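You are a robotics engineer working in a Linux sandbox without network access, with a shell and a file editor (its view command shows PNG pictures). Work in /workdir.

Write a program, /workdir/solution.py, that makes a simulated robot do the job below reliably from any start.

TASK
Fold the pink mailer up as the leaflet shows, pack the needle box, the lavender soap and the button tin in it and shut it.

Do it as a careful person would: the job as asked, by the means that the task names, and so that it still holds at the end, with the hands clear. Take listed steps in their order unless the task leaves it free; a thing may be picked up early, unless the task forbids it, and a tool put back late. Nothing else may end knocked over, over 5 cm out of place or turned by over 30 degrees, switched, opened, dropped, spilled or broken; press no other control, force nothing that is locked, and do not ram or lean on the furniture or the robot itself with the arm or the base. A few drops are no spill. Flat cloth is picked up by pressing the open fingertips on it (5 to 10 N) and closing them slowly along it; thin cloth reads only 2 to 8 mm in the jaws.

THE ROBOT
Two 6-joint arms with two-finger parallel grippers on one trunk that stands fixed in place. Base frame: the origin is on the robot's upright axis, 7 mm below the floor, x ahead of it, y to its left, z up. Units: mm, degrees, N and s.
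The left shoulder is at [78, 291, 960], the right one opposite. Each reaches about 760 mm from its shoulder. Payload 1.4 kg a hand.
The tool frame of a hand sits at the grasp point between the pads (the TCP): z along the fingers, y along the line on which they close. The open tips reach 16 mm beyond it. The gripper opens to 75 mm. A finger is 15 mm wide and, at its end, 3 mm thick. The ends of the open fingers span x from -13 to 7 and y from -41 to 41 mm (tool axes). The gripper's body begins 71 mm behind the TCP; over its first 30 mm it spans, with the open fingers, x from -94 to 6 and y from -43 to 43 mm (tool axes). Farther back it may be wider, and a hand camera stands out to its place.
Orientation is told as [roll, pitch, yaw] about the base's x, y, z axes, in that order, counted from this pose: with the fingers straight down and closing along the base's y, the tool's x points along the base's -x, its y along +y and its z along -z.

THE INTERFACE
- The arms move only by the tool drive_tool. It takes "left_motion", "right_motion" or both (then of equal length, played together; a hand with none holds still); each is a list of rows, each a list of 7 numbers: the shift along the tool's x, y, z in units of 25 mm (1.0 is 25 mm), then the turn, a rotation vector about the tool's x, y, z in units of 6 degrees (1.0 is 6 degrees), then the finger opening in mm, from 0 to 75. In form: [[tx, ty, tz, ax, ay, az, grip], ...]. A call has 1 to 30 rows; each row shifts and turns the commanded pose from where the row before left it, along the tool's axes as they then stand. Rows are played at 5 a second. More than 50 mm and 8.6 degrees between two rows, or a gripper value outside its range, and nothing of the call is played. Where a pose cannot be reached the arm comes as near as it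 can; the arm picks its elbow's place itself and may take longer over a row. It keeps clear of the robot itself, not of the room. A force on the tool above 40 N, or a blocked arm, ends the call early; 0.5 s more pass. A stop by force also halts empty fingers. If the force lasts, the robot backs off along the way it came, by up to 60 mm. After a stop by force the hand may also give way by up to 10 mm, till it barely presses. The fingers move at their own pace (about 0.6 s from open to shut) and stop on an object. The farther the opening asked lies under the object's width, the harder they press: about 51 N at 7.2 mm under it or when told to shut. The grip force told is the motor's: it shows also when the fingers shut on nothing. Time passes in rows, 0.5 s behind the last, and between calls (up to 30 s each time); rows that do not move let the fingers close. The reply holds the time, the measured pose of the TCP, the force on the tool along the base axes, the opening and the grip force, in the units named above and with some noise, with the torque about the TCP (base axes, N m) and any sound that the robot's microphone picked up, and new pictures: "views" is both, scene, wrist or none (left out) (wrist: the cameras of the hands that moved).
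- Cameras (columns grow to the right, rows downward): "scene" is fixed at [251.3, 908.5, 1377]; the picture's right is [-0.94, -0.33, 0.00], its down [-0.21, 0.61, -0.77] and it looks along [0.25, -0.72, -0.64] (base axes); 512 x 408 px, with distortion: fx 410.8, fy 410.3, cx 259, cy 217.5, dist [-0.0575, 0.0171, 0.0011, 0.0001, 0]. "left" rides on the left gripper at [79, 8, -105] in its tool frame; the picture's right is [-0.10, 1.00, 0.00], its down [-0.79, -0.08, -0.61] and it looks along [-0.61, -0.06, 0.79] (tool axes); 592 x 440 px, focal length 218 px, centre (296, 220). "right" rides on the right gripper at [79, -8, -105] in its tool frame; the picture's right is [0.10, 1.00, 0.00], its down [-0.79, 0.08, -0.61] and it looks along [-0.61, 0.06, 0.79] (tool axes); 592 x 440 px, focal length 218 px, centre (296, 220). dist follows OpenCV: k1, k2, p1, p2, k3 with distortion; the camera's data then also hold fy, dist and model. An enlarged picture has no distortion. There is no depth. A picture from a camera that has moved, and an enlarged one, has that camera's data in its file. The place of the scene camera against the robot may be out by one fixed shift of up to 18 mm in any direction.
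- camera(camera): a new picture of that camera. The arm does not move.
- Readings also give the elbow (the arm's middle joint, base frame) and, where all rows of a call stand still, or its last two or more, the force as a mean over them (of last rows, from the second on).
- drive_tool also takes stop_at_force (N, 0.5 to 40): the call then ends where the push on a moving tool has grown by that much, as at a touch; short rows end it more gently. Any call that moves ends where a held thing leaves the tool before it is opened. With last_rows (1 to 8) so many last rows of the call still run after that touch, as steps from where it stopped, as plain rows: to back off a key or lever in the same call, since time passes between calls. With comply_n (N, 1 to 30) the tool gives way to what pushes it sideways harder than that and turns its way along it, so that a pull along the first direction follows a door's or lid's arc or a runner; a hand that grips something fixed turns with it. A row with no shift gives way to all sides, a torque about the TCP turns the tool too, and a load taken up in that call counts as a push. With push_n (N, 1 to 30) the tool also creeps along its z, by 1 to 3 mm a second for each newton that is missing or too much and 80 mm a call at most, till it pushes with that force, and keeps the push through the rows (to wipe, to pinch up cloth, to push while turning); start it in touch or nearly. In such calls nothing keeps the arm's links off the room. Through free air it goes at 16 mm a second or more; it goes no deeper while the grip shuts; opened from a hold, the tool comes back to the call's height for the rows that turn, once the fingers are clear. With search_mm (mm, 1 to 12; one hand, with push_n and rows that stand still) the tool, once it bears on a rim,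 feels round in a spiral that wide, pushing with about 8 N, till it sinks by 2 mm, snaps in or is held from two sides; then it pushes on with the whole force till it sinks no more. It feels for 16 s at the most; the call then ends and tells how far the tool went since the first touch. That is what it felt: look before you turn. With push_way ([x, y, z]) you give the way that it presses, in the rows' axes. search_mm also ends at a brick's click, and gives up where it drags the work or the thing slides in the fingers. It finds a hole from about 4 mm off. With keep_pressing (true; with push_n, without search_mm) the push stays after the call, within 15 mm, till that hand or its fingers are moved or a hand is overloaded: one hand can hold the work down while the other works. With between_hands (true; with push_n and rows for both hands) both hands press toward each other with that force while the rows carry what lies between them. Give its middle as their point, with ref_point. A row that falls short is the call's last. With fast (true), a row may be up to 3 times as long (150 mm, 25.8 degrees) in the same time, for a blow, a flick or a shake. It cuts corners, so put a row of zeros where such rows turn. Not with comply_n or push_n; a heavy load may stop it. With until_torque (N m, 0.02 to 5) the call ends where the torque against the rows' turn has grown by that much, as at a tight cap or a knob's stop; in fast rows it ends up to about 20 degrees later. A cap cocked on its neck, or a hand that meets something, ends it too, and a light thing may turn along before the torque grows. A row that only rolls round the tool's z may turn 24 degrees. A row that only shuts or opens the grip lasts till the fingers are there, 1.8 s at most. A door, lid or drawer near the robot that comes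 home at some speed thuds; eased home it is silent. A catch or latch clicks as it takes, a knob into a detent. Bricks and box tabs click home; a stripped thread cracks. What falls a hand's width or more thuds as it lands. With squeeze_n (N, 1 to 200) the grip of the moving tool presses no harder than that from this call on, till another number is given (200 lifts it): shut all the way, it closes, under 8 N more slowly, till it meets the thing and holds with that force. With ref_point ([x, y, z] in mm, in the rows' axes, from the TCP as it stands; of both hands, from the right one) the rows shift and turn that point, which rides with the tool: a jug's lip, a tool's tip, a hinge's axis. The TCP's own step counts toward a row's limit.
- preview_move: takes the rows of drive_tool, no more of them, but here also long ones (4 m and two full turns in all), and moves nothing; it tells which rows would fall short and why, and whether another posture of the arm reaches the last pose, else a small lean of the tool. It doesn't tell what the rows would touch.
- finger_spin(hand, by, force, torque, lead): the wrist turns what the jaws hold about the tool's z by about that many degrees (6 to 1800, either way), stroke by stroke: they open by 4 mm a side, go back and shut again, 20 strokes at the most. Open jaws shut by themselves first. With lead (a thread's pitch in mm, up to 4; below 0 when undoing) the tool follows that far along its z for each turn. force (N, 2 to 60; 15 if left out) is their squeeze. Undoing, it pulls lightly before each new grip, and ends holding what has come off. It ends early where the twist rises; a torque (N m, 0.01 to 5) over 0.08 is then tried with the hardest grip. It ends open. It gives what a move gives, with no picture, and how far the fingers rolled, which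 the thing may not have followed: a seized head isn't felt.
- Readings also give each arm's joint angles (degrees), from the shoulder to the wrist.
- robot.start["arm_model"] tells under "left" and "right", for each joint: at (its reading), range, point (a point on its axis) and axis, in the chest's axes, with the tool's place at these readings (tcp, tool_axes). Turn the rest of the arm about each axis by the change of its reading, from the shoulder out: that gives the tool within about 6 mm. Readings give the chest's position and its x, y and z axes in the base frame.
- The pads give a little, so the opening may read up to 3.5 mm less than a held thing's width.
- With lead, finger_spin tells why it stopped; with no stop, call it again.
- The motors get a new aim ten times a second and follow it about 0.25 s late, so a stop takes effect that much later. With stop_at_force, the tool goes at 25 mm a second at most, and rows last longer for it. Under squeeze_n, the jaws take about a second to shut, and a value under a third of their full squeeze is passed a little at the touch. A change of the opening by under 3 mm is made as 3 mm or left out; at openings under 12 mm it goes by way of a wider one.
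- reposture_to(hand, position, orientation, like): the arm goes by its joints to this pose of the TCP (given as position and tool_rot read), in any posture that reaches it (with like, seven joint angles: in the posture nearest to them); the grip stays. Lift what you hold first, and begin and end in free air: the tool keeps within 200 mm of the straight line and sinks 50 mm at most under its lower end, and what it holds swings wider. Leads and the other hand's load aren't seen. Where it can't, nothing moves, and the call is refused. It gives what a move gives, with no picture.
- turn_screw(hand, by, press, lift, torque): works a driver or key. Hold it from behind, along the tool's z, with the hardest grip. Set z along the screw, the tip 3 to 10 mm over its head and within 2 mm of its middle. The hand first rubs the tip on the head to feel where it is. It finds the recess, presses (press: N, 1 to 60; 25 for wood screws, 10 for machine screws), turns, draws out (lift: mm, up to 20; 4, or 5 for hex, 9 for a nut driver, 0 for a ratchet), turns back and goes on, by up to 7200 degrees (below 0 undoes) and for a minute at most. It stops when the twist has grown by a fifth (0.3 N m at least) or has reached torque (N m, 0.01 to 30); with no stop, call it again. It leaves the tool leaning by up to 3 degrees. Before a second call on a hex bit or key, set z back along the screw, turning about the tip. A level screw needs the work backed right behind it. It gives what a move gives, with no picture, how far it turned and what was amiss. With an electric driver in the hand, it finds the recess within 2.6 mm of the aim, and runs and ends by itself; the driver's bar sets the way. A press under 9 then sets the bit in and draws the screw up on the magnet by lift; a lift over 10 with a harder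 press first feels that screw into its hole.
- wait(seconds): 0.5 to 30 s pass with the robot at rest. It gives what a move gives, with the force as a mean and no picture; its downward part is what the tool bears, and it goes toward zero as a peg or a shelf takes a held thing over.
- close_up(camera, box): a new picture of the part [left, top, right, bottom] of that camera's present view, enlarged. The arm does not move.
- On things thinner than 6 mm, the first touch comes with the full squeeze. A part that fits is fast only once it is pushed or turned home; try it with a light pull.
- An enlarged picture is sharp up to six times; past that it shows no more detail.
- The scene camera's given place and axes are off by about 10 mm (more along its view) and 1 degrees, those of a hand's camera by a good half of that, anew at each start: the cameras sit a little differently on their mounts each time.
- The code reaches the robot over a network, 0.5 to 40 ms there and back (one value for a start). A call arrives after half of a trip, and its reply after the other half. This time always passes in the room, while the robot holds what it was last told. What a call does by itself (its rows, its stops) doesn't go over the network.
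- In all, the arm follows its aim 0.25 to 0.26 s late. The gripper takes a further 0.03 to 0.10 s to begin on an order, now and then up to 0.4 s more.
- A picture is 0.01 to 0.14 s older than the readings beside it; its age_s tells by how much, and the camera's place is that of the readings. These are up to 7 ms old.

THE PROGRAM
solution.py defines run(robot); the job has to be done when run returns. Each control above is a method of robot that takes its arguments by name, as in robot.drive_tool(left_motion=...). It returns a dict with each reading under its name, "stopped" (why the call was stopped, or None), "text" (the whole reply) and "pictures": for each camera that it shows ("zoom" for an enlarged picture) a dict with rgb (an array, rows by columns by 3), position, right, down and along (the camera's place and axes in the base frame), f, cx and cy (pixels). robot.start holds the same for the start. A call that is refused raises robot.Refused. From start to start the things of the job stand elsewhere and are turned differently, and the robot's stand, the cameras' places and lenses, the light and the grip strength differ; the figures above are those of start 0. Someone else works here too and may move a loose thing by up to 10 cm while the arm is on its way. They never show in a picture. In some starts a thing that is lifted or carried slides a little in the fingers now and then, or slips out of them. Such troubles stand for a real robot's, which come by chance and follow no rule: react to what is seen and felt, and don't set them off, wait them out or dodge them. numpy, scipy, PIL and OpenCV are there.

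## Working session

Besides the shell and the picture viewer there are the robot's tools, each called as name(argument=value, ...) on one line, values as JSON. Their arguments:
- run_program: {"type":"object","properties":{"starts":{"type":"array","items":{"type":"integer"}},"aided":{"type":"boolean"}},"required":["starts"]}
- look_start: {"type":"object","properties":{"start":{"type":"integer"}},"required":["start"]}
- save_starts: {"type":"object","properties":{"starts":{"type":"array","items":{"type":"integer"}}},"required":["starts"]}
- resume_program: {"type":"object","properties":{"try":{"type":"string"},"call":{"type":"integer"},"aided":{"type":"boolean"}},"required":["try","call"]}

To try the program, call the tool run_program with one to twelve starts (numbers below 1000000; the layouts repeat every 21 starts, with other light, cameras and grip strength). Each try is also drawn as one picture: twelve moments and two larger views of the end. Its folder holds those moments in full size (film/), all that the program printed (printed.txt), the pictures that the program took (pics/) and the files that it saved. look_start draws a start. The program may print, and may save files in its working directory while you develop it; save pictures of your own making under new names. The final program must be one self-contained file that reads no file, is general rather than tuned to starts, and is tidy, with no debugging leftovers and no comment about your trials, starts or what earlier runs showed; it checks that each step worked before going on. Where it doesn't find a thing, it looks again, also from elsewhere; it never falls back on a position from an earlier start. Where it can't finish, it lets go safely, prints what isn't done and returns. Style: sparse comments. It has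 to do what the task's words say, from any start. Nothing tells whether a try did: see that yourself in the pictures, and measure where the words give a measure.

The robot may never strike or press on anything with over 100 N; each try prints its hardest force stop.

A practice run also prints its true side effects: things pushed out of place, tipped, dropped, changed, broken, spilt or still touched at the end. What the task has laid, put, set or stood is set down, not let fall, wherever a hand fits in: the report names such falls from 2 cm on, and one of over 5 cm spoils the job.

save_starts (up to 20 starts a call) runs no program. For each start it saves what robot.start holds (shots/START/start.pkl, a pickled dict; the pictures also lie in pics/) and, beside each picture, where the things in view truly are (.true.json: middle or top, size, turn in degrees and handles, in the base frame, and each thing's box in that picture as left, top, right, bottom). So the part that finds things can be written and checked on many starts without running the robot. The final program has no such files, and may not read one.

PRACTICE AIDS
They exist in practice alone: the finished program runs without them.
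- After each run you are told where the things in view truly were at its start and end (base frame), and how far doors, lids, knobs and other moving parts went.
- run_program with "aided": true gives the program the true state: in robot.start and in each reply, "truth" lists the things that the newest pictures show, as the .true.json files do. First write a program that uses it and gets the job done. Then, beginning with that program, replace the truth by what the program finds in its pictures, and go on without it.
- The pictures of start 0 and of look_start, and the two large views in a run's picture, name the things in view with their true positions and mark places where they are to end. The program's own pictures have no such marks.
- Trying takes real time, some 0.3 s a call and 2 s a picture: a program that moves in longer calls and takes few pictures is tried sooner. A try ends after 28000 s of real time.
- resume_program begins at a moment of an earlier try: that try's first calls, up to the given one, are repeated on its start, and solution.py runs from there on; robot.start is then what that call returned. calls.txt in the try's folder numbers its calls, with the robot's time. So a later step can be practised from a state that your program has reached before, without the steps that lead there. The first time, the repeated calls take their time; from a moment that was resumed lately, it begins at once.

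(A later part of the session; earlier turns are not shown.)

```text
truly, at the start (base frame, mm): pink mailer middle [438.0, -27.0, 750.0], turned -31.0 degrees; needle box middle [362.0, -337.0, 765.0], turned 101.0 degrees; pink mailer inside top [440.0, -24.0, 752.0], turned -31.0 degrees; lavender soap middle [268.0, -349.0, 765.0], turned 92.0 degrees; button tin middle [457.0, -325.0, 765.0], turned 97.0 degrees; pink mailer left wall top middle [288.0, 64.0, 750.0], turned to 0.0 degrees (shut 90.0, open 0.0); pink mailer left front ear middle [287.0, -43.0, 750.0], turned to -0.0 degrees (shut 90.0, open 0.0); pink mailer left outer wall middle [322.0, 43.0, 750.0], turned to -0.0 degrees (shut 90.0, open 0.0); pink mailer left inner wall middle [255.0, 84.0, 750.0], turned to 0.0 degrees (shut 90.0, open 0.0); pink mailer left back ear middle [383.0, 113.0, 750.0], turned to 0.0 degrees (shut 90.0, open 0.0); pink mailer front wall middle [389.0, -107.0, 750.0], turned to 0.0 degrees (shut 90.0, open 0.0); narrow cream board middle [362.0, -337.0, 753.0], turned 97.0 degrees; pink mailer back wall middle [486.0, 52.0, 750.0], turned to -0.0 degrees (shut 90.0, open 0.0); pink mailer left lid wing middle [436.0, 189.0, 750.0], turned to 0.0 degrees (shut 90.0, open 0.0); pink mailer right front ear middle [493.0, -168.0, 750.0], turned to -0.0 degrees (shut 90.0, open 0.0); pink mailer lid middle [534.0, 130.0, 750.0], turned to -0.0 degrees (shut 90.0, open 0.0)
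truly, at the end (base frame, mm): pink mailer middle [421.0, -20.0, 750.0], turned -68.0 degrees; narrow cream board middle [363.0, -337.0, 753.0], turned 97.0 degrees; pink mailer right wall top middle [456.0, -108.0, 823.0], turned to 87.5 degrees (shut 90.0, open 0.0); pink mailer right front ear middle [427.0, -120.0, 786.0], turned to 89.5 degrees (shut 90.0, open 0.0); pink mailer right outer wall middle [458.0, -112.0, 787.0], turned to 89.6 degrees (shut 90.0, open 0.0); pink mailer right inner wall middle [455.0, -105.0, 787.0], turned to 91.9 degrees (shut 90.0, open 0.0); pink mailer right lid wing middle [455.0, -99.0, 794.0], turned to 92.0 degrees (shut 90.0, open 0.0); pink mailer left wall top middle [385.0, 68.0, 823.0], turned to 91.0 degrees (shut 90.0, open 0.0); pink mailer left back ear middle [413.0, 79.0, 785.0], turned to 89.5 degrees (shut 90.0, open 0.0); pink mailer left outer wall middle [383.0, 71.0, 787.0], turned to 89.6 degrees (shut 90.0, open 0.0); pink mailer left lid wing middle [390.0, 60.0, 794.0], turned to 93.1 degrees (shut 90.0, open 0.0); pink mailer front wall middle [368.0, -42.0, 786.0], turned to 89.3 degrees (shut 90.0, open 0.0); pink mailer tuck flap middle [371.0, -41.0, 785.0], turned to 88.3 degrees (shut 90.0, open 0.0); pink mailer lid middle [421.0, -20.0, 821.0], turned to 91.4 degrees (shut 90.0, open 0.0)
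truly, parts that move: pink mailer left wall top turns from 90 (shut) to 0 (open) degrees: 0 at the start, -0.3 to 94.1 on the way, 91 at the end; pink mailer left front ear turns from 90 (shut) to 0 (open) degrees: -0 at the start, -64.3 to 144.4 on the way, 89.5 at the end; pink mailer left outer wall turns from 90 (shut) to 0 (open) degrees: -0 at the start, -0.1 to 90.3 on the way, 89.6 at the end; pink mailer left inner wall turns from 90 (shut) to 0 (open) degrees: 0 at the start, 0 to 127.4 on the way, 88.4 at the end; pink mailer left back ear turns from 90 (shut) to 0 (open) degrees: 0 at the start, -22.3 to 144.2 on the way, 89.5 at the end; pink mailer front wall turns from 90 (shut) to 0 (open) degrees: 0 at the start, 0 to 157.2 on the way, 89.3 at the end; pink mailer back wall turns from 90 (shut) to 0 (open) degrees: -0 at the start, -0.4 to 144.8 on the way, 91 at the end; pink mailer left lid wing turns from 90 (shut) to 0 (open) degrees: 0 at the start, -0.1 to 166.9 on the way, 93.1 at the end
The mailer is folded, packed and shut.
DONE

start 31: the program ran to its end; ended at 1990 s after 887 calls; force stops 0; side effects: none; picture: runs/120_start31/film.png
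truly, at the start (base frame, mm): pink mailer middle [462.0, 71.0, 739.0], turned -97.0 degrees; needle box middle [512.0, -295.0, 754.0], turned -106.0 degrees; pink mailer inside top [465.0, 70.0, 741.0], turned -97.0 degrees; lavender soap middle [601.0, -326.0, 754.0], turned -115.0 degrees; button tin middle [422.0, -263.0, 754.0], turned -110.0 degrees; pink mailer front wall middle [370.0, 83.0, 739.0], turned to 0.0 degrees (shut 90.0, open 0.0); pink mailer right front ear middle [355.0, -37.0, 739.0], turned to -0.0 degrees (shut 90.0, open 0.0); pink mailer right outer wall middle [444.0, -63.0, 739.0], turned to -0.0 degrees (shut 90.0, open 0.0); pink mailer left front ear middle [386.0, 202.0, 739.0], turned to -0.0 degrees (shut 90.0, open 0.0); pink mailer right wall top middle [439.0, -103.0, 739.0], turned to 0.0 degrees (shut 90.0, open 0.0); pink mailer right inner wall middle [434.0, -142.0, 739.0], turned to 0.0 degrees (shut 90.0, open 0.0); pink mailer left outer wall middle [479.0, 204.0, 739.0], turned to -0.0 degrees (shut 90.0, open 0.0); pink mailer right back ear middle [537.0, -60.0, 739.0], turned to 0.0 degrees (shut 90.0, open 0.0); pink mailer back wall middle [554.0, 59.0, 739.0], turned to -0.0 degrees (shut 90.0, open 0.0); pink mailer left wall top middle [484.0, 244.0, 739.0], turned to 0.0 degrees (shut 90.0, open 0.0); pink mailer left inner wall middle [489.0, 283.0, 739.0], turned to 0.0 degrees (shut 90.0, open 0.0)
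truly, at the end (base frame, mm): pink mailer middle [424.0, -21.0, 739.0], turned -75.0 degrees; narrow cream board middle [512.0, -295.0, 742.0], turned -109.0 degrees; pink mailer right wall top middle [448.0, -113.0, 812.0], turned to 93.2 degrees (shut 90.0, open 0.0); pink mailer right front ear middle [417.0, -121.0, 775.0], turned to 89.5 degrees (shut 90.0, open 0.0); pink mailer right outer wall middle [449.0, -116.0, 776.0], turned to 89.6 degrees (shut 90.0, open 0.0); pink mailer right inner wall middle [447.0, -109.0, 776.0], turned to 86.3 degrees (shut 90.0, open 0.0); pink mailer right lid wing middle [447.0, -102.0, 783.0], turned to 95.5 degrees (shut 90.0, open 0.0); pink mailer left wall top middle [400.0, 71.0, 812.0], turned to 90.8 degrees (shut 90.0, open 0.0); pink mailer left outer wall middle [399.0, 75.0, 776.0], turned to 89.6 degrees (shut 90.0, open 0.0); pink mailer left lid wing middle [404.0, 63.0, 783.0], turned to 92.9 degrees (shut 90.0, open 0.0); pink mailer front wall middle [369.0, -35.0, 775.0], turned to 89.4 degrees (shut 90.0, open 0.0); pink mailer tuck flap middle [372.0, -34.0, 775.0], turned to 88.1 degrees (shut 90.0, open 0.0)
truly, parts that move: pink mailer front wall turns from 90 (shut) to 0 (open) degrees: 0 at the start, 0 to 148.2 on the way, 89.4 at the end; pink mailer right front ear turns from 90 (shut) to 0 (open) degrees: -0 at the start, -31.4 to 144.9 on the way, 89.5 at the end; pink mailer right outer wall turns from 90 (shut) to 0 (open) degrees: -0 at the start, -0 to 93.5 on the way, 89.6 at the end; pink mailer left front ear turns from 90 (shut) to 0 (open) degrees: -0 at the start, -31.4 to 144.4 on the way, 89.5 at the end; pink mailer right wall top turns from 90 (shut) to 0 (open) degrees: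 0 at the start, -1.7 to 94.9 on the way, 93.2 at the end; pink mailer right inner wall turns from 90 (shut) to 0 (open) degrees: 0 at the start, 0 to 133.6 on the way, 86.3 at the end; pink mailer left outer wall turns from 90 (shut) to 0 (open) degrees: -0 at the start, -0.2 to 90.3 on the way, 89.6 at the end; pink mailer right back ear turns from 90 (shut) to 0 (open) degrees: 0 at the start, -23.6 to 143.6 on the way, 89.5 at the end
The mailer is folded, packed and shut.
DONE

start 32: the program ran to its end; ended at 1842 s after 797 calls; force stops 0; side effects: none; picture: runs/120_start32/film.png
truly, at the start (base frame, mm): pink mailer middle [363.0, 178.0, 743.0], turned -151.0 degrees; needle box middle [429.0, -196.0, 758.0], turned 81.0 degrees; pink mailer inside top [365.0, 174.0, 745.0], turned -151.0 degrees; lavender soap middle [336.0, -175.0, 758.0], turned 72.0 degrees; button tin middle [521.0, -217.0, 758.0], turned 77.0 degrees; narrow cream board middle [429.0, -196.0, 746.0], turned 77.0 degrees; pink mailer right lid wing middle [352.0, -39.0, 743.0], turned to 0.0 degrees (shut 90.0, open 0.0); pink mailer right outer wall middle [245.0, 112.0, 743.0], turned to -0.0 degrees (shut 90.0, open 0.0); pink mailer tuck flap middle [495.0, -61.0, 743.0], turned to -0.0 degrees (shut 90.0, open 0.0); pink mailer right back ear middle [302.0, 39.0, 743.0], turned to 0.0 degrees (shut 90.0, open 0.0); pink mailer right wall top middle [210.0, 93.0, 743.0], turned to -0.0 degrees (shut 90.0, open 0.0); pink mailer right front ear middle [213.0, 200.0, 743.0], turned to -0.0 degrees (shut 90.0, open 0.0); pink mailer back wall middle [408.0, 96.0, 743.0], turned to -0.0 degrees (shut 90.0, open 0.0); pink mailer front wall middle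 [318.0, 259.0, 743.0], turned to 0.0 degrees (shut 90.0, open 0.0); pink mailer lid middle [452.0, 16.0, 743.0], turned to -0.0 degrees (shut 90.0, open 0.0); pink mailer right inner wall middle [176.0, 74.0, 743.0], turned to -0.0 degrees (shut 90.0, open 0.0)
truly, at the end (base frame, mm): pink mailer middle [413.0, 27.0, 743.0], turned -69.0 degrees; narrow cream board middle [429.0, -196.0, 746.0], turned 77.0 degrees; pink mailer left wall top middle [379.0, 116.0, 816.0], turned to 90.8 degrees (shut 90.0, open 0.0); pink mailer left outer wall middle [377.0, 119.0, 780.0], turned to 89.6 degrees (shut 90.0, open 0.0); pink mailer left lid wing middle [384.0, 107.0, 787.0], turned to 93.6 degrees (shut 90.0, open 0.0); pink mailer right wall top middle [447.0, -62.0, 816.0], turned to 93.0 degrees (shut 90.0, open 0.0); pink mailer right outer wall middle [448.0, -65.0, 780.0], turned to 89.6 degrees (shut 90.0, open 0.0); pink mailer right inner wall middle [446.0, -58.0, 780.0], turned to 86.4 degrees (shut 90.0, open 0.0)
truly, parts that move: pink mailer right lid wing turns from 90 (shut) to 0 (open) degrees: 0 at the start, -0.9 to 169.2 on the way, 94.3 at the end; pink mailer right outer wall turns from 90 (shut) to 0 (open) degrees: -0 at the start, -3.7 to 90.6 on the way, 89.6 at the end; pink mailer tuck flap turns from 90 (shut) to 0 (open) degrees: -0 at the start, -0.3 to 125.2 on the way, 88.1 at the end; pink mailer right back ear turns from 90 (shut) to 0 (open) degrees: 0 at the start, -25.3 to 145.7 on the way, 89.5 at the end; pink mailer right wall top turns from 90 (shut) to 0 (open) degrees: -0 at the start, -8.5 to 94.5 on the way, 93 at the end; pink mailer right front ear turns from 90 (shut) to 0 (open) degrees: -0 at the start,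 -58.8 to 144.9 on the way, 89.5 at the end; pink mailer back wall turns from 90 (shut) to 0 (open) degrees: -0 at the start, -0.7 to 145.9 on the way, 90.9 at the end; pink mailer front wall turns from 90 (shut) to 0 (open) degrees: 0 at the start, 0 to 155.6 on the way, 89.3 at the end
The mailer is folded, packed and shut.
DONE

start 33: the program ran to its end; ended at 1927 s after 835 calls; force stops 0; side effects: none; picture: runs/120_start33/film.png
truly, at the start (base frame, mm): pink mailer middle [401.0, 77.0, 748.0], turned -139.0 degrees; needle box middle [497.0, -351.0, 762.0], turned 1.0 degrees; pink mailer inside top [403.0, 74.0, 749.0], turned -139.0 degrees; lavender soap middle [502.0, -256.0, 763.0], turned -8.0 degrees; button tin middle [492.0, -446.0, 763.0], turned -3.0 degrees; pink mailer right front ear middle [250.0, 68.0, 748.0], turned to -0.0 degrees (shut 90.0, open 0.0); pink mailer right outer wall middle [298.0, -11.0, 748.0], turned to -0.0 degrees (shut 90.0, open 0.0); pink mailer right wall top middle [268.0, -37.0, 748.0], turned to 0.0 degrees (shut 90.0, open 0.0); pink mailer right inner wall middle [238.0, -62.0, 748.0], turned to 0.0 degrees (shut 90.0, open 0.0); pink mailer front wall middle [340.0, 148.0, 748.0], turned to 0.0 degrees (shut 90.0, open 0.0); pink mailer right back ear middle [369.0, -70.0, 748.0], turned to 0.0 degrees (shut 90.0, open 0.0); pink mailer back wall middle [461.0, 7.0, 748.0], turned to -0.0 degrees (shut 90.0, open 0.0); pink mailer right lid wing middle [434.0, -137.0, 748.0], turned to 0.0 degrees (shut 90.0, open 0.0); pink mailer left front ear middle [432.0, 225.0, 748.0], turned to -0.0 degrees (shut 90.0, open 0.0); pink mailer lid middle [521.0, -62.0, 748.0], turned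 to -0.0 degrees (shut 90.0, open 0.0); pink mailer left outer wall middle [503.0, 166.0, 748.0], turned to -0.0 degrees (shut 90.0, open 0.0)
truly, at the end (base frame, mm): pink mailer middle [432.0, -23.0, 748.0], turned -68.0 degrees; needle box middle [403.0, 22.0, 757.0], turned 23.0 degrees; lavender soap middle [436.0, -78.0, 758.0], turned 21.0 degrees; narrow cream board middle [497.0, -351.0, 750.0], turned -3.0 degrees; pink mailer right wall top middle [468.0, -111.0, 821.0], turned to 92.0 degrees (shut 90.0, open 0.0); pink mailer right front ear middle [438.0, -123.0, 783.0], turned to 89.5 degrees (shut 90.0, open 0.0); pink mailer right outer wall middle [469.0, -114.0, 785.0], turned to 89.6 degrees (shut 90.0, open 0.0); pink mailer right lid wing middle [463.0, -102.0, 800.0], turned to 95.0 degrees (shut 90.0, open 0.0); pink mailer right inner wall middle [466.0, -108.0, 785.0], turned to 87.4 degrees (shut 90.0, open 0.0); pink mailer left wall top middle [397.0, 66.0, 821.0], turned to 88.5 degrees (shut 90.0, open 0.0); pink mailer left outer wall middle [396.0, 69.0, 785.0], turned to 89.6 degrees (shut 90.0, open 0.0); pink mailer left lid wing middle [400.0, 57.0, 800.0], turned to 92.4 degrees (shut 90.0, open 0.0); pink mailer tuck flap middle [383.0, -42.0, 800.0], turned to 95.5 degrees (shut 90.0, open 0.0); pink mailer front wall middle [379.0, -44.0, 784.0], turned to 89.2 degrees (shut 90.0, open 0.0); pink mailer lid middle [434.0, -22.0, 827.0], turned to 83.3 degrees (shut 90.0, open 0.0)
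truly, parts that move: pink mailer right front ear turns from 90 (shut) to 0 (open) degrees: -0 at the start, -55.8 to 145.2 on the way, 89.5 at the end; pink mailer right outer wall turns from 90 (shut) to 0 (open) degrees: -0 at the start, -0 to 92.1 on the way, 89.6 at the end; pink mailer right wall top turns from 90 (shut) to 0 (open) degrees: 0 at the start, -1.9 to 93 on the way, 92 at the end; pink mailer right inner wall turns from 90 (shut) to 0 (open) degrees: 0 at the start, 0 to 132.2 on the way, 87.4 at the end; pink mailer front wall turns from 90 (shut) to 0 (open) degrees: 0 at the start, 0 to 154.5 on the way, 89.2 at the end; pink mailer right back ear turns from 90 (shut) to 0 (open) degrees: 0 at the start, -14.8 to 144.6 on the way, 89.5 at the end; pink mailer back wall turns from 90 (shut) to 0 (open) degrees: -0 at the start, -1.1 to 142.3 on the way, 90.2 at the end; pink mailer right lid wing turns from 90 (shut) to 0 (open) degrees: 0 at the start, -1.6 to 170.1 on the way, 95 at the end
Stopped: press_lid keeps failing. Not done: shutting the mailer
DONE

start 37: the program ran to its end; ended at 1787 s after 806 calls; force stops 0; side effects: none; picture: runs/120_start37/film.png
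truly, at the start (base frame, mm): pink mailer middle [457.0, 249.0, 733.0], turned 156.0 degrees; needle box middle [520.0, -233.0, 747.0], turned 21.0 degrees; pink mailer inside top [455.0, 245.0, 734.0], turned 156.0 degrees; lavender soap middle [492.0, -142.0, 748.0], turned 12.0 degrees; button tin middle [547.0, -325.0, 748.0], turned 17.0 degrees; pink mailer right lid wing middle [277.0, 128.0, 733.0], turned to 0.0 degrees (shut 90.0, open 0.0); pink mailer lid middle [381.0, 81.0, 733.0], turned to -0.0 degrees (shut 90.0, open 0.0); pink mailer right back ear middle [310.0, 215.0, 733.0], turned to 0.0 degrees (shut 90.0, open 0.0); pink mailer tuck flap middle [346.0, 1.0, 733.0], turned to -0.0 degrees (shut 90.0, open 0.0); pink mailer back wall middle [419.0, 164.0, 733.0], turned to -0.0 degrees (shut 90.0, open 0.0); pink mailer left lid wing middle [486.0, 34.0, 733.0], turned to 0.0 degrees (shut 90.0, open 0.0); pink mailer right outer wall middle [334.0, 304.0, 733.0], turned to -0.0 degrees (shut 90.0, open 0.0); pink mailer right wall top middle [297.0, 320.0, 733.0], turned to 0.0 degrees (shut 90.0, open 0.0); pink mailer left back ear middle [529.0, 116.0, 733.0], turned to 0.0 degrees (shut 90.0, open 0.0); pink mailer right inner wall middle [262.0, 337.0, 733.0], turned to 0.0 degrees (shut 90.0, open 0.0); pink mailer left outer wall middle [580.0, 194.0, 733.0], turned to -0.0 degrees (shut 90.0, open 0.0)
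truly, at the end (base frame, mm): pink mailer middle [426.0, 105.0, 733.0], turned -69.0 degrees; pink mailer left wall top middle [392.0, 194.0, 806.0], turned to 91.4 degrees (shut 90.0, open 0.0); pink mailer left outer wall middle [391.0, 197.0, 769.0], turned to 89.6 degrees (shut 90.0, open 0.0); pink mailer left inner wall middle [393.0, 190.0, 770.0], turned to 88.0 degrees (shut 90.0, open 0.0); pink mailer left lid wing middle [397.0, 185.0, 776.0], turned to 94.3 degrees (shut 90.0, open 0.0); narrow cream board middle [520.0, -233.0, 735.0], turned 17.0 degrees; pink mailer lid middle [426.0, 105.0, 803.0], turned to 91.5 degrees (shut 90.0, open 0.0); pink mailer back wall middle [478.0, 125.0, 769.0], turned to 90.9 degrees (shut 90.0, open 0.0); pink mailer tuck flap middle [375.0, 86.0, 768.0], turned to 88.2 degrees (shut 90.0, open 0.0); pink mailer front wall middle [372.0, 85.0, 769.0], turned to 89.4 degrees (shut 90.0, open 0.0)
truly, parts that move: pink mailer right lid wing turns from 90 (shut) to 0 (open) degrees: 0 at the start, -0.4 to 170.9 on the way, 93.1 at the end; pink mailer lid turns from 90 (shut) to 0 (open) degrees: -0 at the start, -79.7 to 106.7 on the way, 91.5 at the end; pink mailer right back ear turns from 90 (shut) to 0 (open) degrees: 0 at the start, -17.2 to 145.2 on the way, 89.5 at the end; pink mailer tuck flap turns from 90 (shut) to 0 (open) degrees: -0 at the start, -0.5 to 116 on the way, 88.2 at the end; pink mailer back wall turns from 90 (shut) to 0 (open) degrees: -0 at the start, -0.4 to 143 on the way, 90.9 at the end; pink mailer left lid wing turns from 90 (shut) to 0 (open) degrees: 0 at the start, -0.1 to 169.9 on the way, 94.3 at the end; pink mailer right outer wall turns from 90 (shut) to 0 (open) degrees: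 -0 at the start, -0 to 93.6 on the way, 89.6 at the end; pink mailer right wall top turns from 90 (shut) to 0 (open) degrees: 0 at the start, 0 to 94.9 on the way, 93.7 at the end
The mailer is folded, packed and shut.
DONE

start 41: the program ran to its end; ended at 1796 s after 789 calls; force stops 0; side effects: none; picture: runs/120_start41/film.png
truly, at the start (base frame, mm): pink mailer middle [463.0, 57.0, 733.0], turned -96.0 degrees; needle box middle [541.0, -369.0, 747.0], turned 62.0 degrees; pink mailer inside top [467.0, 57.0, 734.0], turned -96.0 degrees; lavender soap middle [461.0, -319.0, 748.0], turned 53.0 degrees; button tin middle [622.0, -420.0, 748.0], turned 58.0 degrees; pink mailer right front ear middle [359.0, -52.0, 733.0], turned to -0.0 degrees (shut 90.0, open 0.0); pink mailer front wall middle [371.0, 67.0, 733.0], turned to 0.0 degrees (shut 90.0, open 0.0); pink mailer right outer wall middle [448.0, -77.0, 733.0], turned to -0.0 degrees (shut 90.0, open 0.0); pink mailer left front ear middle [386.0, 187.0, 733.0], turned to -0.0 degrees (shut 90.0, open 0.0); pink mailer right wall top middle [444.0, -117.0, 733.0], turned to 0.0 degrees (shut 90.0, open 0.0); pink mailer right inner wall middle [439.0, -156.0, 733.0], turned to 0.0 degrees (shut 90.0, open 0.0); pink mailer left outer wall middle [478.0, 191.0, 733.0], turned to -0.0 degrees (shut 90.0, open 0.0); pink mailer right back ear middle [541.0, -73.0, 733.0], turned to 0.0 degrees (shut 90.0, open 0.0); pink mailer back wall middle [556.0, 47.0, 733.0], turned to -0.0 degrees (shut 90.0, open 0.0); pink mailer left wall top middle [483.0, 231.0, 733.0], turned to 0.0 degrees (shut 90.0, open 0.0); pink mailer left back ear middle [568.0, 166.0, 733.0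], turned to 0.0 degrees (shut 90.0, open 0.0)
truly, at the end (base frame, mm): narrow cream board middle [541.0, -369.0, 735.0], turned 58.0 degrees; pink mailer right wall top middle [457.0, -107.0, 806.0], turned to 93.1 degrees (shut 90.0, open 0.0); pink mailer right front ear middle [427.0, -118.0, 768.0], turned to 89.5 degrees (shut 90.0, open 0.0); pink mailer left wall top middle [391.0, 72.0, 806.0], turned to 89.2 degrees (shut 90.0, open 0.0); pink mailer right outer wall middle [458.0, -110.0, 770.0], turned to 89.6 degrees (shut 90.0, open 0.0); pink mailer right inner wall middle [456.0, -104.0, 770.0], turned to 86.3 degrees (shut 90.0, open 0.0); pink mailer right lid wing middle [455.0, -98.0, 776.0], turned to 92.6 degrees (shut 90.0, open 0.0); pink mailer left outer wall middle [390.0, 75.0, 770.0], turned to 89.6 degrees (shut 90.0, open 0.0); pink mailer left lid wing middle [396.0, 63.0, 777.0], turned to 92.8 degrees (shut 90.0, open 0.0); pink mailer front wall middle [371.0, -37.0, 769.0], turned to 89.3 degrees (shut 90.0, open 0.0)
truly, parts that move: pink mailer right front ear turns from 90 (shut) to 0 (open) degrees: -0 at the start, -53 to 144.4 on the way, 89.5 at the end; pink mailer front wall turns from 90 (shut) to 0 (open) degrees: 0 at the start, 0 to 154 on the way, 89.3 at the end; pink mailer right outer wall turns from 90 (shut) to 0 (open) degrees: -0 at the start, -0.2 to 91.4 on the way, 89.6 at the end; pink mailer left front ear turns from 90 (shut) to 0 (open) degrees: -0 at the start, -53.7 to 144.8 on the way, 89.5 at the end; pink mailer right wall top turns from 90 (shut) to 0 (open) degrees: 0 at the start, -0.8 to 94.1 on the way, 93.1 at the end; pink mailer right inner wall turns from 90 (shut) to 0 (open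) degrees: 0 at the start, 0 to 131.4 on the way, 86.3 at the end; pink mailer left outer wall turns from 90 (shut) to 0 (open) degrees: -0 at the start, -0.1 to 90.3 on the way, 89.6 at the end; pink mailer right back ear turns from 90 (shut) to 0 (open) degrees: 0 at the start, -27.9 to 144.2 on the way, 89.5 at the end
The mailer is folded, packed and shut.
DONE

start 49: the program ran to its end; ended at 2029 s after 870 calls; force stops 0; side effects: none; picture: runs/120_start49/film.png
truly, at the start (base frame, mm): pink mailer middle [356.0, 199.0, 734.0], turned -69.0 degrees; needle box middle [564.0, -96.0, 748.0], turned -50.0 degrees; pink mailer inside top [360.0, 201.0, 735.0], turned -69.0 degrees; lavender soap middle [641.0, -39.0, 749.0], turned -59.0 degrees; button tin middle [488.0, -152.0, 749.0], turned -54.0 degrees; pink mailer front wall middle [269.0, 166.0, 734.0], turned to 0.0 degrees (shut 90.0, open 0.0); pink mailer right front ear middle [313.0, 54.0, 734.0], turned to -0.0 degrees (shut 90.0, open 0.0); pink mailer left front ear middle [227.0, 278.0, 734.0], turned to -0.0 degrees (shut 90.0, open 0.0); pink mailer right outer wall middle [404.0, 73.0, 734.0], turned to -0.0 degrees (shut 90.0, open 0.0); pink mailer back wall middle [443.0, 233.0, 734.0], turned to -0.0 degrees (shut 90.0, open 0.0); pink mailer left outer wall middle [307.0, 325.0, 734.0], turned to -0.0 degrees (shut 90.0, open 0.0); pink mailer right wall top middle [419.0, 36.0, 734.0], turned to 0.0 degrees (shut 90.0, open 0.0); pink mailer right back ear middle [484.0, 120.0, 734.0], turned to 0.0 degrees (shut 90.0, open 0.0); pink mailer left wall top middle [293.0, 362.0, 734.0], turned to 0.0 degrees (shut 90.0, open 0.0); pink mailer left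 back ear middle [398.0, 344.0, 734.0], turned to 0.0 degrees (shut 90.0, open 0.0); pink mailer right inner wall middle [433.0, -1.0, 734.0], turned to 0.0 degrees (shut 90.0, open 0.0)
truly, at the end (base frame, mm): pink mailer middle [399.0, 52.0, 734.0], turned -81.0 degrees; pink mailer left wall top middle [384.0, 146.0, 806.0], turned to 93.7 degrees (shut 90.0, open 0.0); pink mailer left outer wall middle [384.0, 149.0, 770.0], turned to 89.6 degrees (shut 90.0, open 0.0); pink mailer left lid wing middle [388.0, 136.0, 777.0], turned to 93.8 degrees (shut 90.0, open 0.0); pink mailer lid middle [400.0, 52.0, 804.0], turned to 91.4 degrees (shut 90.0, open 0.0); pink mailer front wall middle [343.0, 43.0, 770.0], turned to 89.3 degrees (shut 90.0, open 0.0); pink mailer tuck flap middle [346.0, 43.0, 769.0], turned to 88.3 degrees (shut 90.0, open 0.0); pink mailer back wall middle [455.0, 61.0, 770.0], turned to 91.0 degrees (shut 90.0, open 0.0); pink mailer right wall top middle [415.0, -42.0, 807.0], turned to 93.2 degrees (shut 90.0, open 0.0)
truly, parts that move: pink mailer front wall turns from 90 (shut) to 0 (open) degrees: 0 at the start, 0 to 148.7 on the way, 89.3 at the end; pink mailer right front ear turns from 90 (shut) to 0 (open) degrees: -0 at the start, -31.9 to 143.4 on the way, 89.5 at the end; pink mailer left front ear turns from 90 (shut) to 0 (open) degrees: -0 at the start, -34.1 to 145.4 on the way, 89.5 at the end; pink mailer right outer wall turns from 90 (shut) to 0 (open) degrees: -0 at the start, -0 to 92.6 on the way, 89.6 at the end; pink mailer back wall turns from 90 (shut) to 0 (open) degrees: -0 at the start, -1.2 to 142.9 on the way, 91 at the end; pink mailer left outer wall turns from 90 (shut) to 0 (open) degrees: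 -0 at the start, -0.1 to 90.3 on the way, 89.6 at the end; pink mailer right wall top turns from 90 (shut) to 0 (open) degrees: 0 at the start, -0.7 to 94.9 on the way, 93.2 at the end; pink mailer right back ear turns from 90 (shut) to 0 (open) degrees: 0 at the start, -17.2 to 145.6 on the way, 89.5 at the end
The mailer is folded, packed and shut.
DONE

start 56: the program ran to its end; ended at 2523 s after 1021 calls; force stops 0; side effects: none; picture: runs/120_start56/film.png
truly, at the start (base frame, mm): pink mailer middle [331.0, 326.0, 740.0], turned -72.0 degrees; needle box middle [515.0, -26.0, 754.0], turned -94.0 degrees; pink mailer inside top [334.0, 328.0, 741.0], turned -72.0 degrees; lavender soap middle [609.0, -39.0, 755.0], turned -103.0 degrees; button tin middle [421.0, -12.0, 755.0], turned -98.0 degrees; pink mailer front wall middle [242.0, 298.0, 740.0], turned to 0.0 degrees (shut 90.0, open 0.0); pink mailer back wall middle [419.0, 355.0, 740.0], turned to -0.0 degrees (shut 90.0, open 0.0); pink mailer right outer wall middle [373.0, 198.0, 740.0], turned to -0.0 degrees (shut 90.0, open 0.0); pink mailer right front ear middle [281.0, 184.0, 740.0], turned to -0.0 degrees (shut 90.0, open 0.0); pink mailer right back ear middle [455.0, 241.0, 740.0], turned to 0.0 degrees (shut 90.0, open 0.0); pink mailer left outer wall middle [289.0, 455.0, 740.0], turned to -0.0 degrees (shut 90.0, open 0.0); pink mailer left front ear middle [206.0, 412.0, 740.0], turned to -0.0 degrees (shut 90.0, open 0.0); pink mailer right wall top middle [385.0, 160.0, 740.0], turned to 0.0 degrees (shut 90.0, open 0.0); pink mailer left back ear middle [380.0, 469.0, 740.0], turned to 0.0 degrees (shut 90.0, open 0.0); pink mailer left wall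 top middle [276.0, 493.0, 740.0], turned to 0.0 degrees (shut 90.0, open 0.0); pink mailer lid middle [506.0, 384.0, 740.0], turned to -0.0 degrees (shut 90.0, open 0.0)
truly, at the end (base frame, mm): pink mailer middle [436.0, 192.0, 740.0], turned -60.0 degrees; pink mailer left wall top middle [389.0, 274.0, 813.0], turned to 91.4 degrees (shut 90.0, open 0.0); pink mailer left outer wall middle [387.0, 277.0, 776.0], turned to 89.6 degrees (shut 90.0, open 0.0); pink mailer left lid wing middle [395.0, 267.0, 783.0], turned to 93.2 degrees (shut 90.0, open 0.0); pink mailer lid middle [437.0, 192.0, 810.0], turned to 91.4 degrees (shut 90.0, open 0.0); pink mailer back wall middle [485.0, 220.0, 776.0], turned to 91.0 degrees (shut 90.0, open 0.0); pink mailer tuck flap middle [390.0, 165.0, 775.0], turned to 88.3 degrees (shut 90.0, open 0.0); pink mailer front wall middle [387.0, 163.0, 776.0], turned to 89.3 degrees (shut 90.0, open 0.0); pink mailer right wall top middle [484.0, 109.0, 813.0], turned to 93.2 degrees (shut 90.0, open 0.0); pink mailer right inner wall middle [482.0, 113.0, 776.0], turned to 86.2 degrees (shut 90.0, open 0.0); pink mailer right outer wall middle [486.0, 106.0, 776.0], turned to 89.6 degrees (shut 90.0, open 0.0)
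truly, parts that move: pink mailer front wall turns from 90 (shut) to 0 (open) degrees: 0 at the start, 0 to 147.5 on the way, 89.3 at the end; pink mailer back wall turns from 90 (shut) to 0 (open) degrees: -0 at the start, -0.1 to 145.1 on the way, 91 at the end; pink mailer right outer wall turns from 90 (shut) to 0 (open) degrees: -0 at the start, -0.5 to 93.2 on the way, 89.6 at the end; pink mailer right front ear turns from 90 (shut) to 0 (open) degrees: -0 at the start, -28 to 144.7 on the way, 89.5 at the end; pink mailer right back ear turns from 90 (shut) to 0 (open) degrees: 0 at the start, -22.7 to 145.4 on the way, 89.5 at the end; pink mailer left outer wall turns from 90 (shut) to 0 (open) degrees: -0 at the start, -0 to 90.3 on the way, 89.6 at the end; pink mailer left front ear turns from 90 (shut) to 0 (open) degrees: -0 at the start, -28 to 140.7 on the way, 89.5 at the end; pink mailer right wall top turns from 90 (shut) to 0 (open) degrees: 0 at the start, -2.2 to 94.9 on the way, 93.2 at the end
The mailer is folded, packed and shut.
DONE

start 57: the program ran to its end; ended at 1850 s after 802 calls; force stops 0; side effects: none; picture: runs/120_start57/film.png
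truly, at the start (base frame, mm): pink mailer middle [299.0, 142.0, 745.0], turned -65.0 degrees; needle box middle [433.0, -287.0, 760.0], turned 162.0 degrees; pink mailer inside top [303.0, 143.0, 747.0], turned -65.0 degrees; lavender soap middle [398.0, -375.0, 760.0], turned 153.0 degrees; button tin middle [468.0, -199.0, 760.0], turned 158.0 degrees; pink mailer right front ear middle [266.0, -6.0, 745.0], turned to -0.0 degrees (shut 90.0, open 0.0); pink mailer right outer wall middle [356.0, 19.0, 745.0], turned to -0.0 degrees (shut 90.0, open 0.0); pink mailer front wall middle [215.0, 103.0, 745.0], turned to 0.0 degrees (shut 90.0, open 0.0); pink mailer right wall top middle [372.0, -17.0, 745.0], turned to 0.0 degrees (shut 90.0, open 0.0); narrow cream board middle [433.0, -287.0, 748.0], turned 158.0 degrees; pink mailer right inner wall middle [389.0, -53.0, 745.0], turned to 0.0 degrees (shut 90.0, open 0.0); pink mailer right back ear middle [433.0, 71.0, 745.0], turned to 0.0 degrees (shut 90.0, open 0.0); pink mailer back wall middle [384.0, 180.0, 745.0], turned to -0.0 degrees (shut 90.0, open 0.0); pink mailer left front ear middle [166.0, 212.0, 745.0], turned to -0.0 degrees (shut 90.0, open 0.0); pink mailer left outer wall middle [243.0, 264.0, 745.0], turned to -0.0 degrees (shut 90.0, open 0.0); pink mailer right lid wing middle [514.0, 115.0, 745.0], turned to 0.0 degrees (shut 90.0, open 0.0)
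truly, at the end (base frame, mm): narrow cream board middle [434.0, -287.0, 748.0], turned 158.0 degrees; pink mailer right wall top middle [433.0, -102.0, 818.0], turned to 93.1 degrees (shut 90.0, open 0.0); pink mailer right front ear middle [403.0, -112.0, 781.0], turned to 89.5 degrees (shut 90.0, open 0.0); pink mailer left wall top middle [370.0, 78.0, 818.0], turned to 91.4 degrees (shut 90.0, open 0.0); pink mailer right outer wall middle [434.0, -105.0, 782.0], turned to 89.6 degrees (shut 90.0, open 0.0); pink mailer left outer wall middle [369.0, 81.0, 782.0], turned to 89.6 degrees (shut 90.0, open 0.0); pink mailer right inner wall middle [432.0, -98.0, 782.0], turned to 86.3 degrees (shut 90.0, open 0.0); pink mailer right lid wing middle [432.0, -92.0, 789.0], turned to 93.6 degrees (shut 90.0, open 0.0); pink mailer left lid wing middle [375.0, 70.0, 789.0], turned to 91.0 degrees (shut 90.0, open 0.0); pink mailer front wall middle [348.0, -31.0, 782.0], turned to 89.3 degrees (shut 90.0, open 0.0)
truly, parts that move: pink mailer right front ear turns from 90 (shut) to 0 (open) degrees: -0 at the start, -65.9 to 144.5 on the way, 89.5 at the end; pink mailer right outer wall turns from 90 (shut) to 0 (open) degrees: -0 at the start, -0 to 90.7 on the way, 89.6 at the end; pink mailer front wall turns from 90 (shut) to 0 (open) degrees: 0 at the start, 0 to 157.9 on the way, 89.3 at the end; pink mailer right wall top turns from 90 (shut) to 0 (open) degrees: 0 at the start, -0.3 to 94.1 on the way, 93.1 at the end; pink mailer right inner wall turns from 90 (shut) to 0 (open) degrees: 0 at the start, 0 to 127.2 on the way, 86.3 at the end; pink mailer right back ear turns from 90 (shut) to 0 (open) degrees: 0 at the start, -20.7 to 145.4 on the way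, 89.5 at the end; pink mailer back wall turns from 90 (shut) to 0 (open) degrees: -0 at the start, -1.4 to 144.3 on the way, 90.9 at the end; pink mailer left front ear turns from 90 (shut) to 0 (open) degrees: -0 at the start, -66.6 to 144.7 on the way, 89.5 at the end
The mailer is folded, packed and shut.
DONE
```

```bash
cd /workdir; mkdir -p bak/120 && cp src/*.py bak/120/; for s in 27 33; do ./lg.sh 120 $s '>> pack' | sed 's/B \[[^|]*|//g; s/S \[[^|]*|//g' | cut -c1-330; done; grep -h -o "TROUBLE.*" runs/120_start*/log.txt | cut -c1-90 | sort | uniq -c; grep -h -o "felt [0-9.]*" runs/120_start*/log.txt | tr '\n' ' '
```

```text
--- runs/120_start27
>> pack needle box == 551 [380, 240] y-70 |plan 4 r off [1 -2 -1] 0 held [10 1 -4] ## STOP 562 stopped in row 7 (right hand): the held thing l the tool|TROUBLE the needle box is not in the fingers|== 570 
>> pack needle box plan 4 r off [3 0 -2] 1 held [9 2 -3] above [13 -3 -3] slip [-2 -3 -5] drift [-5 2 0] put [-55 3 10] 2 0 TROUBLE the needle box is not seen in the mailer|== 606 [381, 240] y-70 
>> pack needle box == 621 
>> pack lavender soap == 637 [407, 38] y-90 |plan 3 r off [10 -0 -5] 0 held [10 2 -8] above [10 2 -9] slip [1 -7 -3] drift [3 0 0] put [51 -3 10] 0 0 == 666 [407, 39] y-90 
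>> pack button tin == 706 [396, -22] y-89 |B None 18 29|plan 24 l off [2 -4 7] -150 held [9 -4 -2] above [9 -3 -2] slip [4 0 -4] drift [6 -1 0] put [-6 -3 10] -24 0 == 736 [394, -22] y-89 
>> fold_tuck plan 26 l == 758 lid=-27 tuck=58
>> start_wing 1 == 769 [420, 62] y-105 |plan 9 r == 790 [421, 62] y-105 t-=89 w+=50
>> fold_wing 1 plan 13 r |== 812 
>> start_wing -1 == 823 [423, -26] y-71 |plan 12 l == 845 [424, -24] y-71 w-=50
>> fold_wing -1 plan 16 l |== 869 t+=91
>> raise_lid plan 35 l plan 11 l == 888 lid=8 t+=93 i+=86
>> tuck_in plan 35 l |## STOP 902 stopped in row 3 (left hand): the held thing l the tool|== 927 |plan 2 r |felt 82.7 == 943 
>> press_lid plan 2 r felt 82.9 == 955 w-=98
>> press_lid plan 2 r felt 83.4 == 967 ~ w-=94(99)
>> press_lid plan 2 r felt 83.8 == 979 lid=82 w-=101 ~ w-=93(101)
>> press_lid B None -4 29|plan 2 r felt 83.8 == 991 tuck=96 w-=95|Stopped: press_lid keeps failing Not done: shutting the mailer|DONE|
--- runs/120_start33
>> pack needle box plan 4 r off [2 1 -2] 1 held [8 5 -6] above [12 2 -4] slip [-2 -4 -4] drift [2 1 0] put [-51 5 9] 3 0 == 487 [407, 70] y-90 
>> pack lavender soap plan 3 r off [7 2 -4] 179 held [9 2 -10] above [11 4 -9] slip [0 -4 -2] drift [1 1 0] put [53 -4 10] 0 0 == 523 
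>> pack button tin B None 11 29|plan 17 r off [5 -0 -2] 75 held [9 4 -9] above [4 2 -6] slip [1 -0 -1] drift [-3 -0 0] put [3 2 10] -64 0 == 559 
>> fold_tuck plan 19 r == 581 lid=-25 tuck=59
>> start_wing 1 plan 19 r TROUBLE row 2 (row 2: the arm would meet the robot's body; short by 7.0 mm and 1.0 degrees)|== 594 [403, 66] y-88 lid=-27 t-=90
>> start_wing 1 == 606 [431, 65] y-105 |plan 9 r == 628 [432, 62] y-105 i-=90 w+=50
>> fold_wing 1 plan 13 r |== 651 t-=89
>> start_wing -1 == 662 [435, -22] y-70 |plan 12 l == 683 [434, -22] y-69 w-=50
>> fold_wing -1 plan 25 l |== 705 t+=89
>> raise_lid plan 35 l plan 11 l == 723 lid=3 t+=92 i+=87
>> tuck_in plan 35 l |== 757 |plan 2 r |felt 84.1 == 776 
>> press_lid plan 2 r felt 84.1 == 790 
>> press_lid plan 2 r felt 84.1 == 803 
>> press_lid plan 2 r felt 84.3 == 818 
>> press_lid B None -4 29|plan 2 r felt 84.3 == 833 lid=83|Stopped: press_lid keeps failing Not done: shutting the mailer|DONE|
      1 TROUBLE row 1 (row 1: the arm can't take that pose from this posture; short by 0.0 mm and 
      1 TROUBLE row 2 (row 2: the arm would meet the robot's body; short by 7.0 mm and 1.0 degrees
      1 TROUBLE stopped in row 7 (left hand): the force on the tool passed its limit at 40 N (the 
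      1 TROUBLE the lavender soap is not seen in the mailer
      1 TROUBLE the lavender soap is not where it was
      1 TROUBLE the needle box is not in the fingers
      2 TROUBLE the needle box is not seen in the mailer
      1 TROUBLE the right hand does not reach [463. 211. 836.]
felt 91.8 felt 91.8 felt 82.7 felt 82.9 felt 83.4 felt 83.8 felt 83.8 felt 92.2 felt 92.5 felt 92.2 felt 84.1 felt 84.1 felt 84.1 felt 84.3 felt 84.3 felt 92.2 felt 92.6 felt 91.7 felt 91.7 felt 91.7 
```

```bash
cd /workdir && for d in runs/120_start*; do echo -n "${d:14}: "; sed -n '/>> tuck_in/,/^==/p' $d/log.txt | grep -v "best pose\|shift\|slid" | grep " g[0-9]" | sed -n '9,12p' | sed 's/^[0-9]* g[0-9.]*//; s/ [lr] [-0-9,]* e/ e/; s/F [-0-9,]* //; s/\[.*y-[0-9]* //; s/w[0-9]*\.[0-9] //' | tr '\n' '|'; echo; done; python3 - <<'E'
import pickle,glob,numpy as np,json
for d in sorted(glob.glob('/workdir/runs/120_start*')):
    f=sorted(glob.glob(d+'/after*.pkl'))[-1];T=pickle.load(open(f,'rb'))['T'];m=T['pink mailer'];a=np.radians(m['yaw']);R=np.array([[np.cos(a),np.sin(a)],[-np.sin(a),np.cos(a)]])
    print(d[-2:],[(list((R@(np.array(T[k]['centre'])-m['centre'])[:2]).round().astype(int).tolist()),round((T[k]['yaw']-m['yaw'])%180-90)) for k in('needle box','button tin','lavender soap') if k in T])
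E
ls runs/120_start33/pics | tail -3; python3 exp/sv3.py 120_start33/705 120_start33/723 120_start27/888
```

```text
22:  e -3,-0,-3 lid=66 tuck=124| e -1,1,-1 lid=59 tuck=107| e -3,1,-3 lid=76 tuck=101| e -2,-0,-0 lid=87 tuck=93|
24:  e -2,-1,-3 lid=65| e 0,5,2 lid=54 tuck=108| e -1,3,-2 lid=74 tuck=102| e 0,2,-2 lid=89 tuck=90|
27:  e 2,-4,-3 lid=77| e 2,3,-8 lid=75 tuck=101| e 0,6,-2 lid=80 tuck=98| e 0,8,8 |
30:  e -1,0,-1 lid=64| e 0,5,2 lid=57 tuck=107| e -1,3,-5 lid=79 tuck=99| e -1,2,-4 lid=90 tuck=89|
31:  e 1,-2,-5 back=87 lid=77| e -2,-9,-18 lid=84 tuck=95| e -3,-8,-12 lid=89 tuck=90| e -4,-5,-2 lid=91 tuck=88|
32:  e -0,2,2 lid=62| e 0,5,0 lid=60 tuck=107| e -0,7,-3 lid=79 tuck=99| e 1,6,-1 lid=91 tuck=88|
33:  e -1,-6,-5 lid=75| e -1,-4,-8 lid=72 tuck=102| e -2,-1,-6 lid=82 tuck=97| e -2,1,5 |
37:  e -4,-3,-7 lid=74 tuck=113| e -2,-3,-6 lid=70 tuck=104| e -3,-0,-4 lid=79 tuck=99| e -2,-1,-1 lid=89 tuck=91|
41:  e -3,1,-0 tuck=125| e -1,-4,-8 lid=70 tuck=104| e -4,-5,-4 lid=80 tuck=98| e -4,-5,-3 lid=91 tuck=88|
49:  e -3,2,0 lid=62 tuck=124 w+=92| e -3,-3,-7 back=91 lid=68 tuck=105| e -8,-7,-4 lid=79 tuck=99 w+=95| e -7,-6,-4 lid=91 tuck=88|
56:  e -4,0,-1 lid=65| e -1,3,-1 lid=62 tuck=107| e -3,1,-3 lid=80 tuck=99| e -1,1,-1 lid=91 tuck=88|
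57:  e -2,-1,-1 lid=67| e -0,-5,-7 lid=72 tuck=103| e -2,-2,-5 lid=83 tuck=96| e -2,-2,-1 lid=91 tuck=88|
22 [([-56, 3], 3), ([-4, 0], -67), ([45, 4], -1)]
24 [([-51, 4], -5), ([0, 0], 17), ([53, 0], -2)]
27 [([-59, 2], 5), ([-6, -3], -24), ([51, -3], 0)]
30 [([-48, 4], 2), ([2, 0], 6), ([54, 2], 1)]
31 [([-50, 3], 0), ([-2, -3], -81), ([52, -2], -1)]
32 [([-53, 3], 4), ([1, 0], -13), ([53, -3], 1)]
33 [([-52, 5], 3), ([3, 2], -64), ([53, -4], 0)]
37 [([-57, 4], 3), ([3, 0], -74), ([53, 2], 1)]
41 [([-54, 0], 1), ([-3, 2], -32), ([50, 1], -1)]
49 [([-56, 8], 1), ([-4, -1], -82), ([50, 9], 0)]
56 [([-54, 1], 0), ([-7, 0], -67), ([48, 4], 3)]
57 [([-54, 5], 1), ([0, -1], 69), ([54, -2], -1)]
893_right.png
894_zoom.json
894_zoom.png
```

View /workdir/v/a.png

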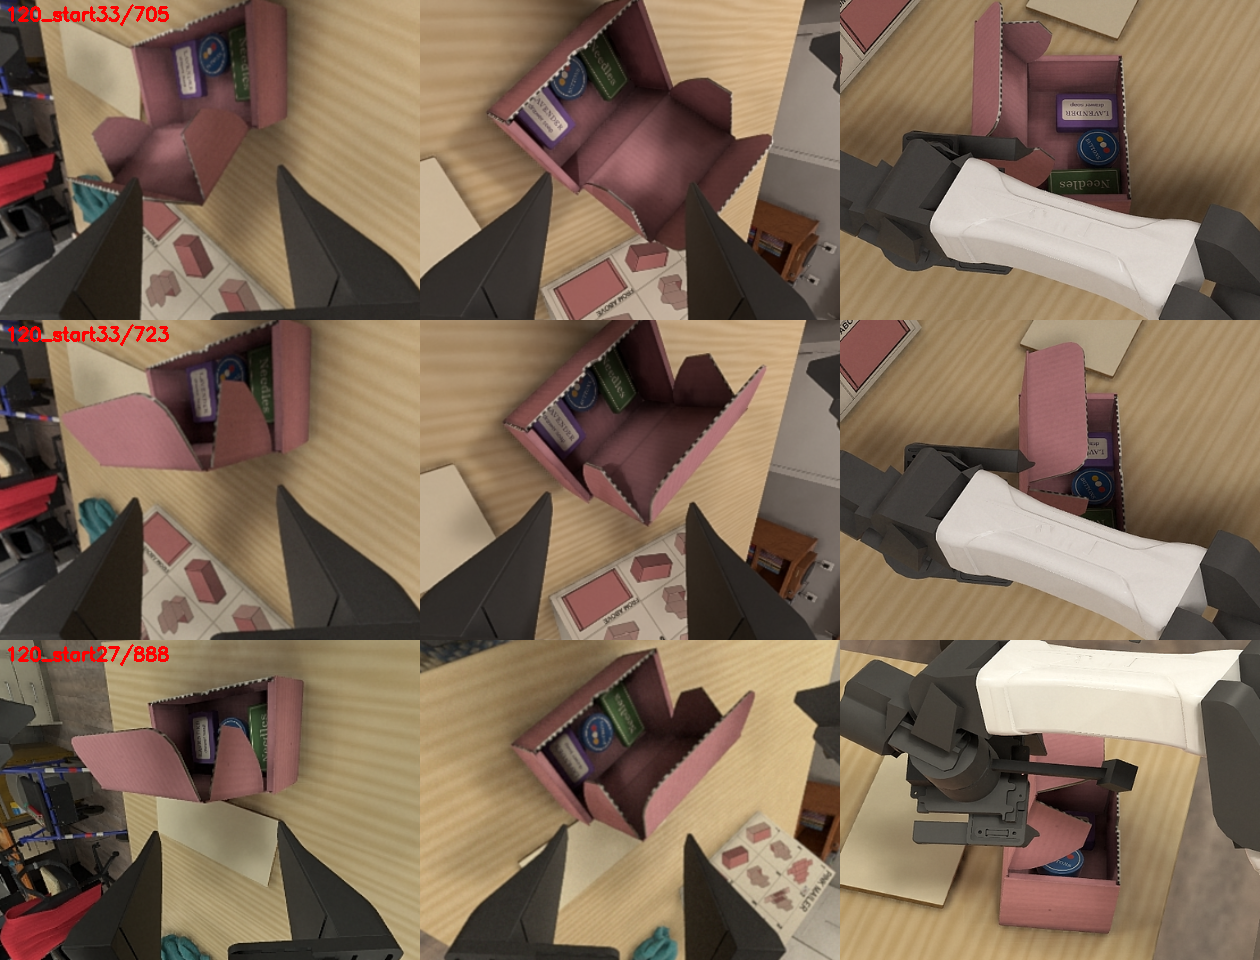

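```bash
cd /workdir && python3 exp/sv.py 120_start33 1 581 594 606 628 651 662 683 705;  OMP_NUM_THREADS=1 python3 exp/replay.py 120_start33/581 2>&1 | cut -c1-110
```

```text
plan 19 right l [-95.  -0.  54.] z [ 0.   0.8 -0.6] x [-0.  -0.6 -0.8] [-32.  14. 154. -38.  26. -20.]
r [178.  92. 140.] z [-1.  -0.1 -0.2] x [ 0.2 -0.4 -0.9] [  2.  58.  62.  78.  81. -83.]
r [134.  88. 133.] z [-1.  -0.1 -0.2] x [ 0.2 -0.4 -0.9] [  8.  49.  82.  34.  81. -49.]
r [134.  88. 133.] z [-1.  -0.1 -0.2] x [ 0.2 -0.4 -0.9] [  8.  49.  82.  34.  81. -49.]
r [130.  70. 142.] z [-0.9  0.3 -0.3] x [ 0.1 -0.5 -0.9] [ 12.  26. 121. -24.  55.  -4.]
r [118.  55. 149.] z [-0.7  0.6 -0.5] x [ 0.1 -0.5 -0.8] [ 24.  12. 131. -22.  21.   7.]
r [101.  46. 153.] z [-0.3  0.8 -0.6] x [ 0.1 -0.6 -0.8] [ 39.  11. 125. -10. -16.  20.]
r [ 80.  45. 154.] z [ 0.1  0.8 -0.6] x [-0.  -0.6 -0.8] [ 50.  25. 102.  18. -46.  41.]
r [ 80.  45. 154.] z [ 0.1  0.8 -0.6] x [-0.  -0.6 -0.8] [ 50.  25. 102.  18. -46.  41.]
r [103.  47. 153.] z [-0.3  0.8 -0.6] x [ 0.1 -0.6 -0.8] [ 38.  11. 126. -11. -11.  18.]
r [103.  47. 153.] z [-0.3  0.8 -0.6] x [ 0.1 -0.6 -0.8] [ 38.  11. 126. -11. -11.  18.]
r [118.  13. 179.] z [-0.3  0.8 -0.6] x [ 0.1 -0.6 -0.8] [ 39.   0. 131.  -6. -13.  19.]
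582 r 13; 583 l 30; 584 l 17; 585 l 2; 586 r 26; 587 r 3; 588 r 7; 589 r 4; 590 r 4; 591 r 4; 592 r 4; 593 r 1
```

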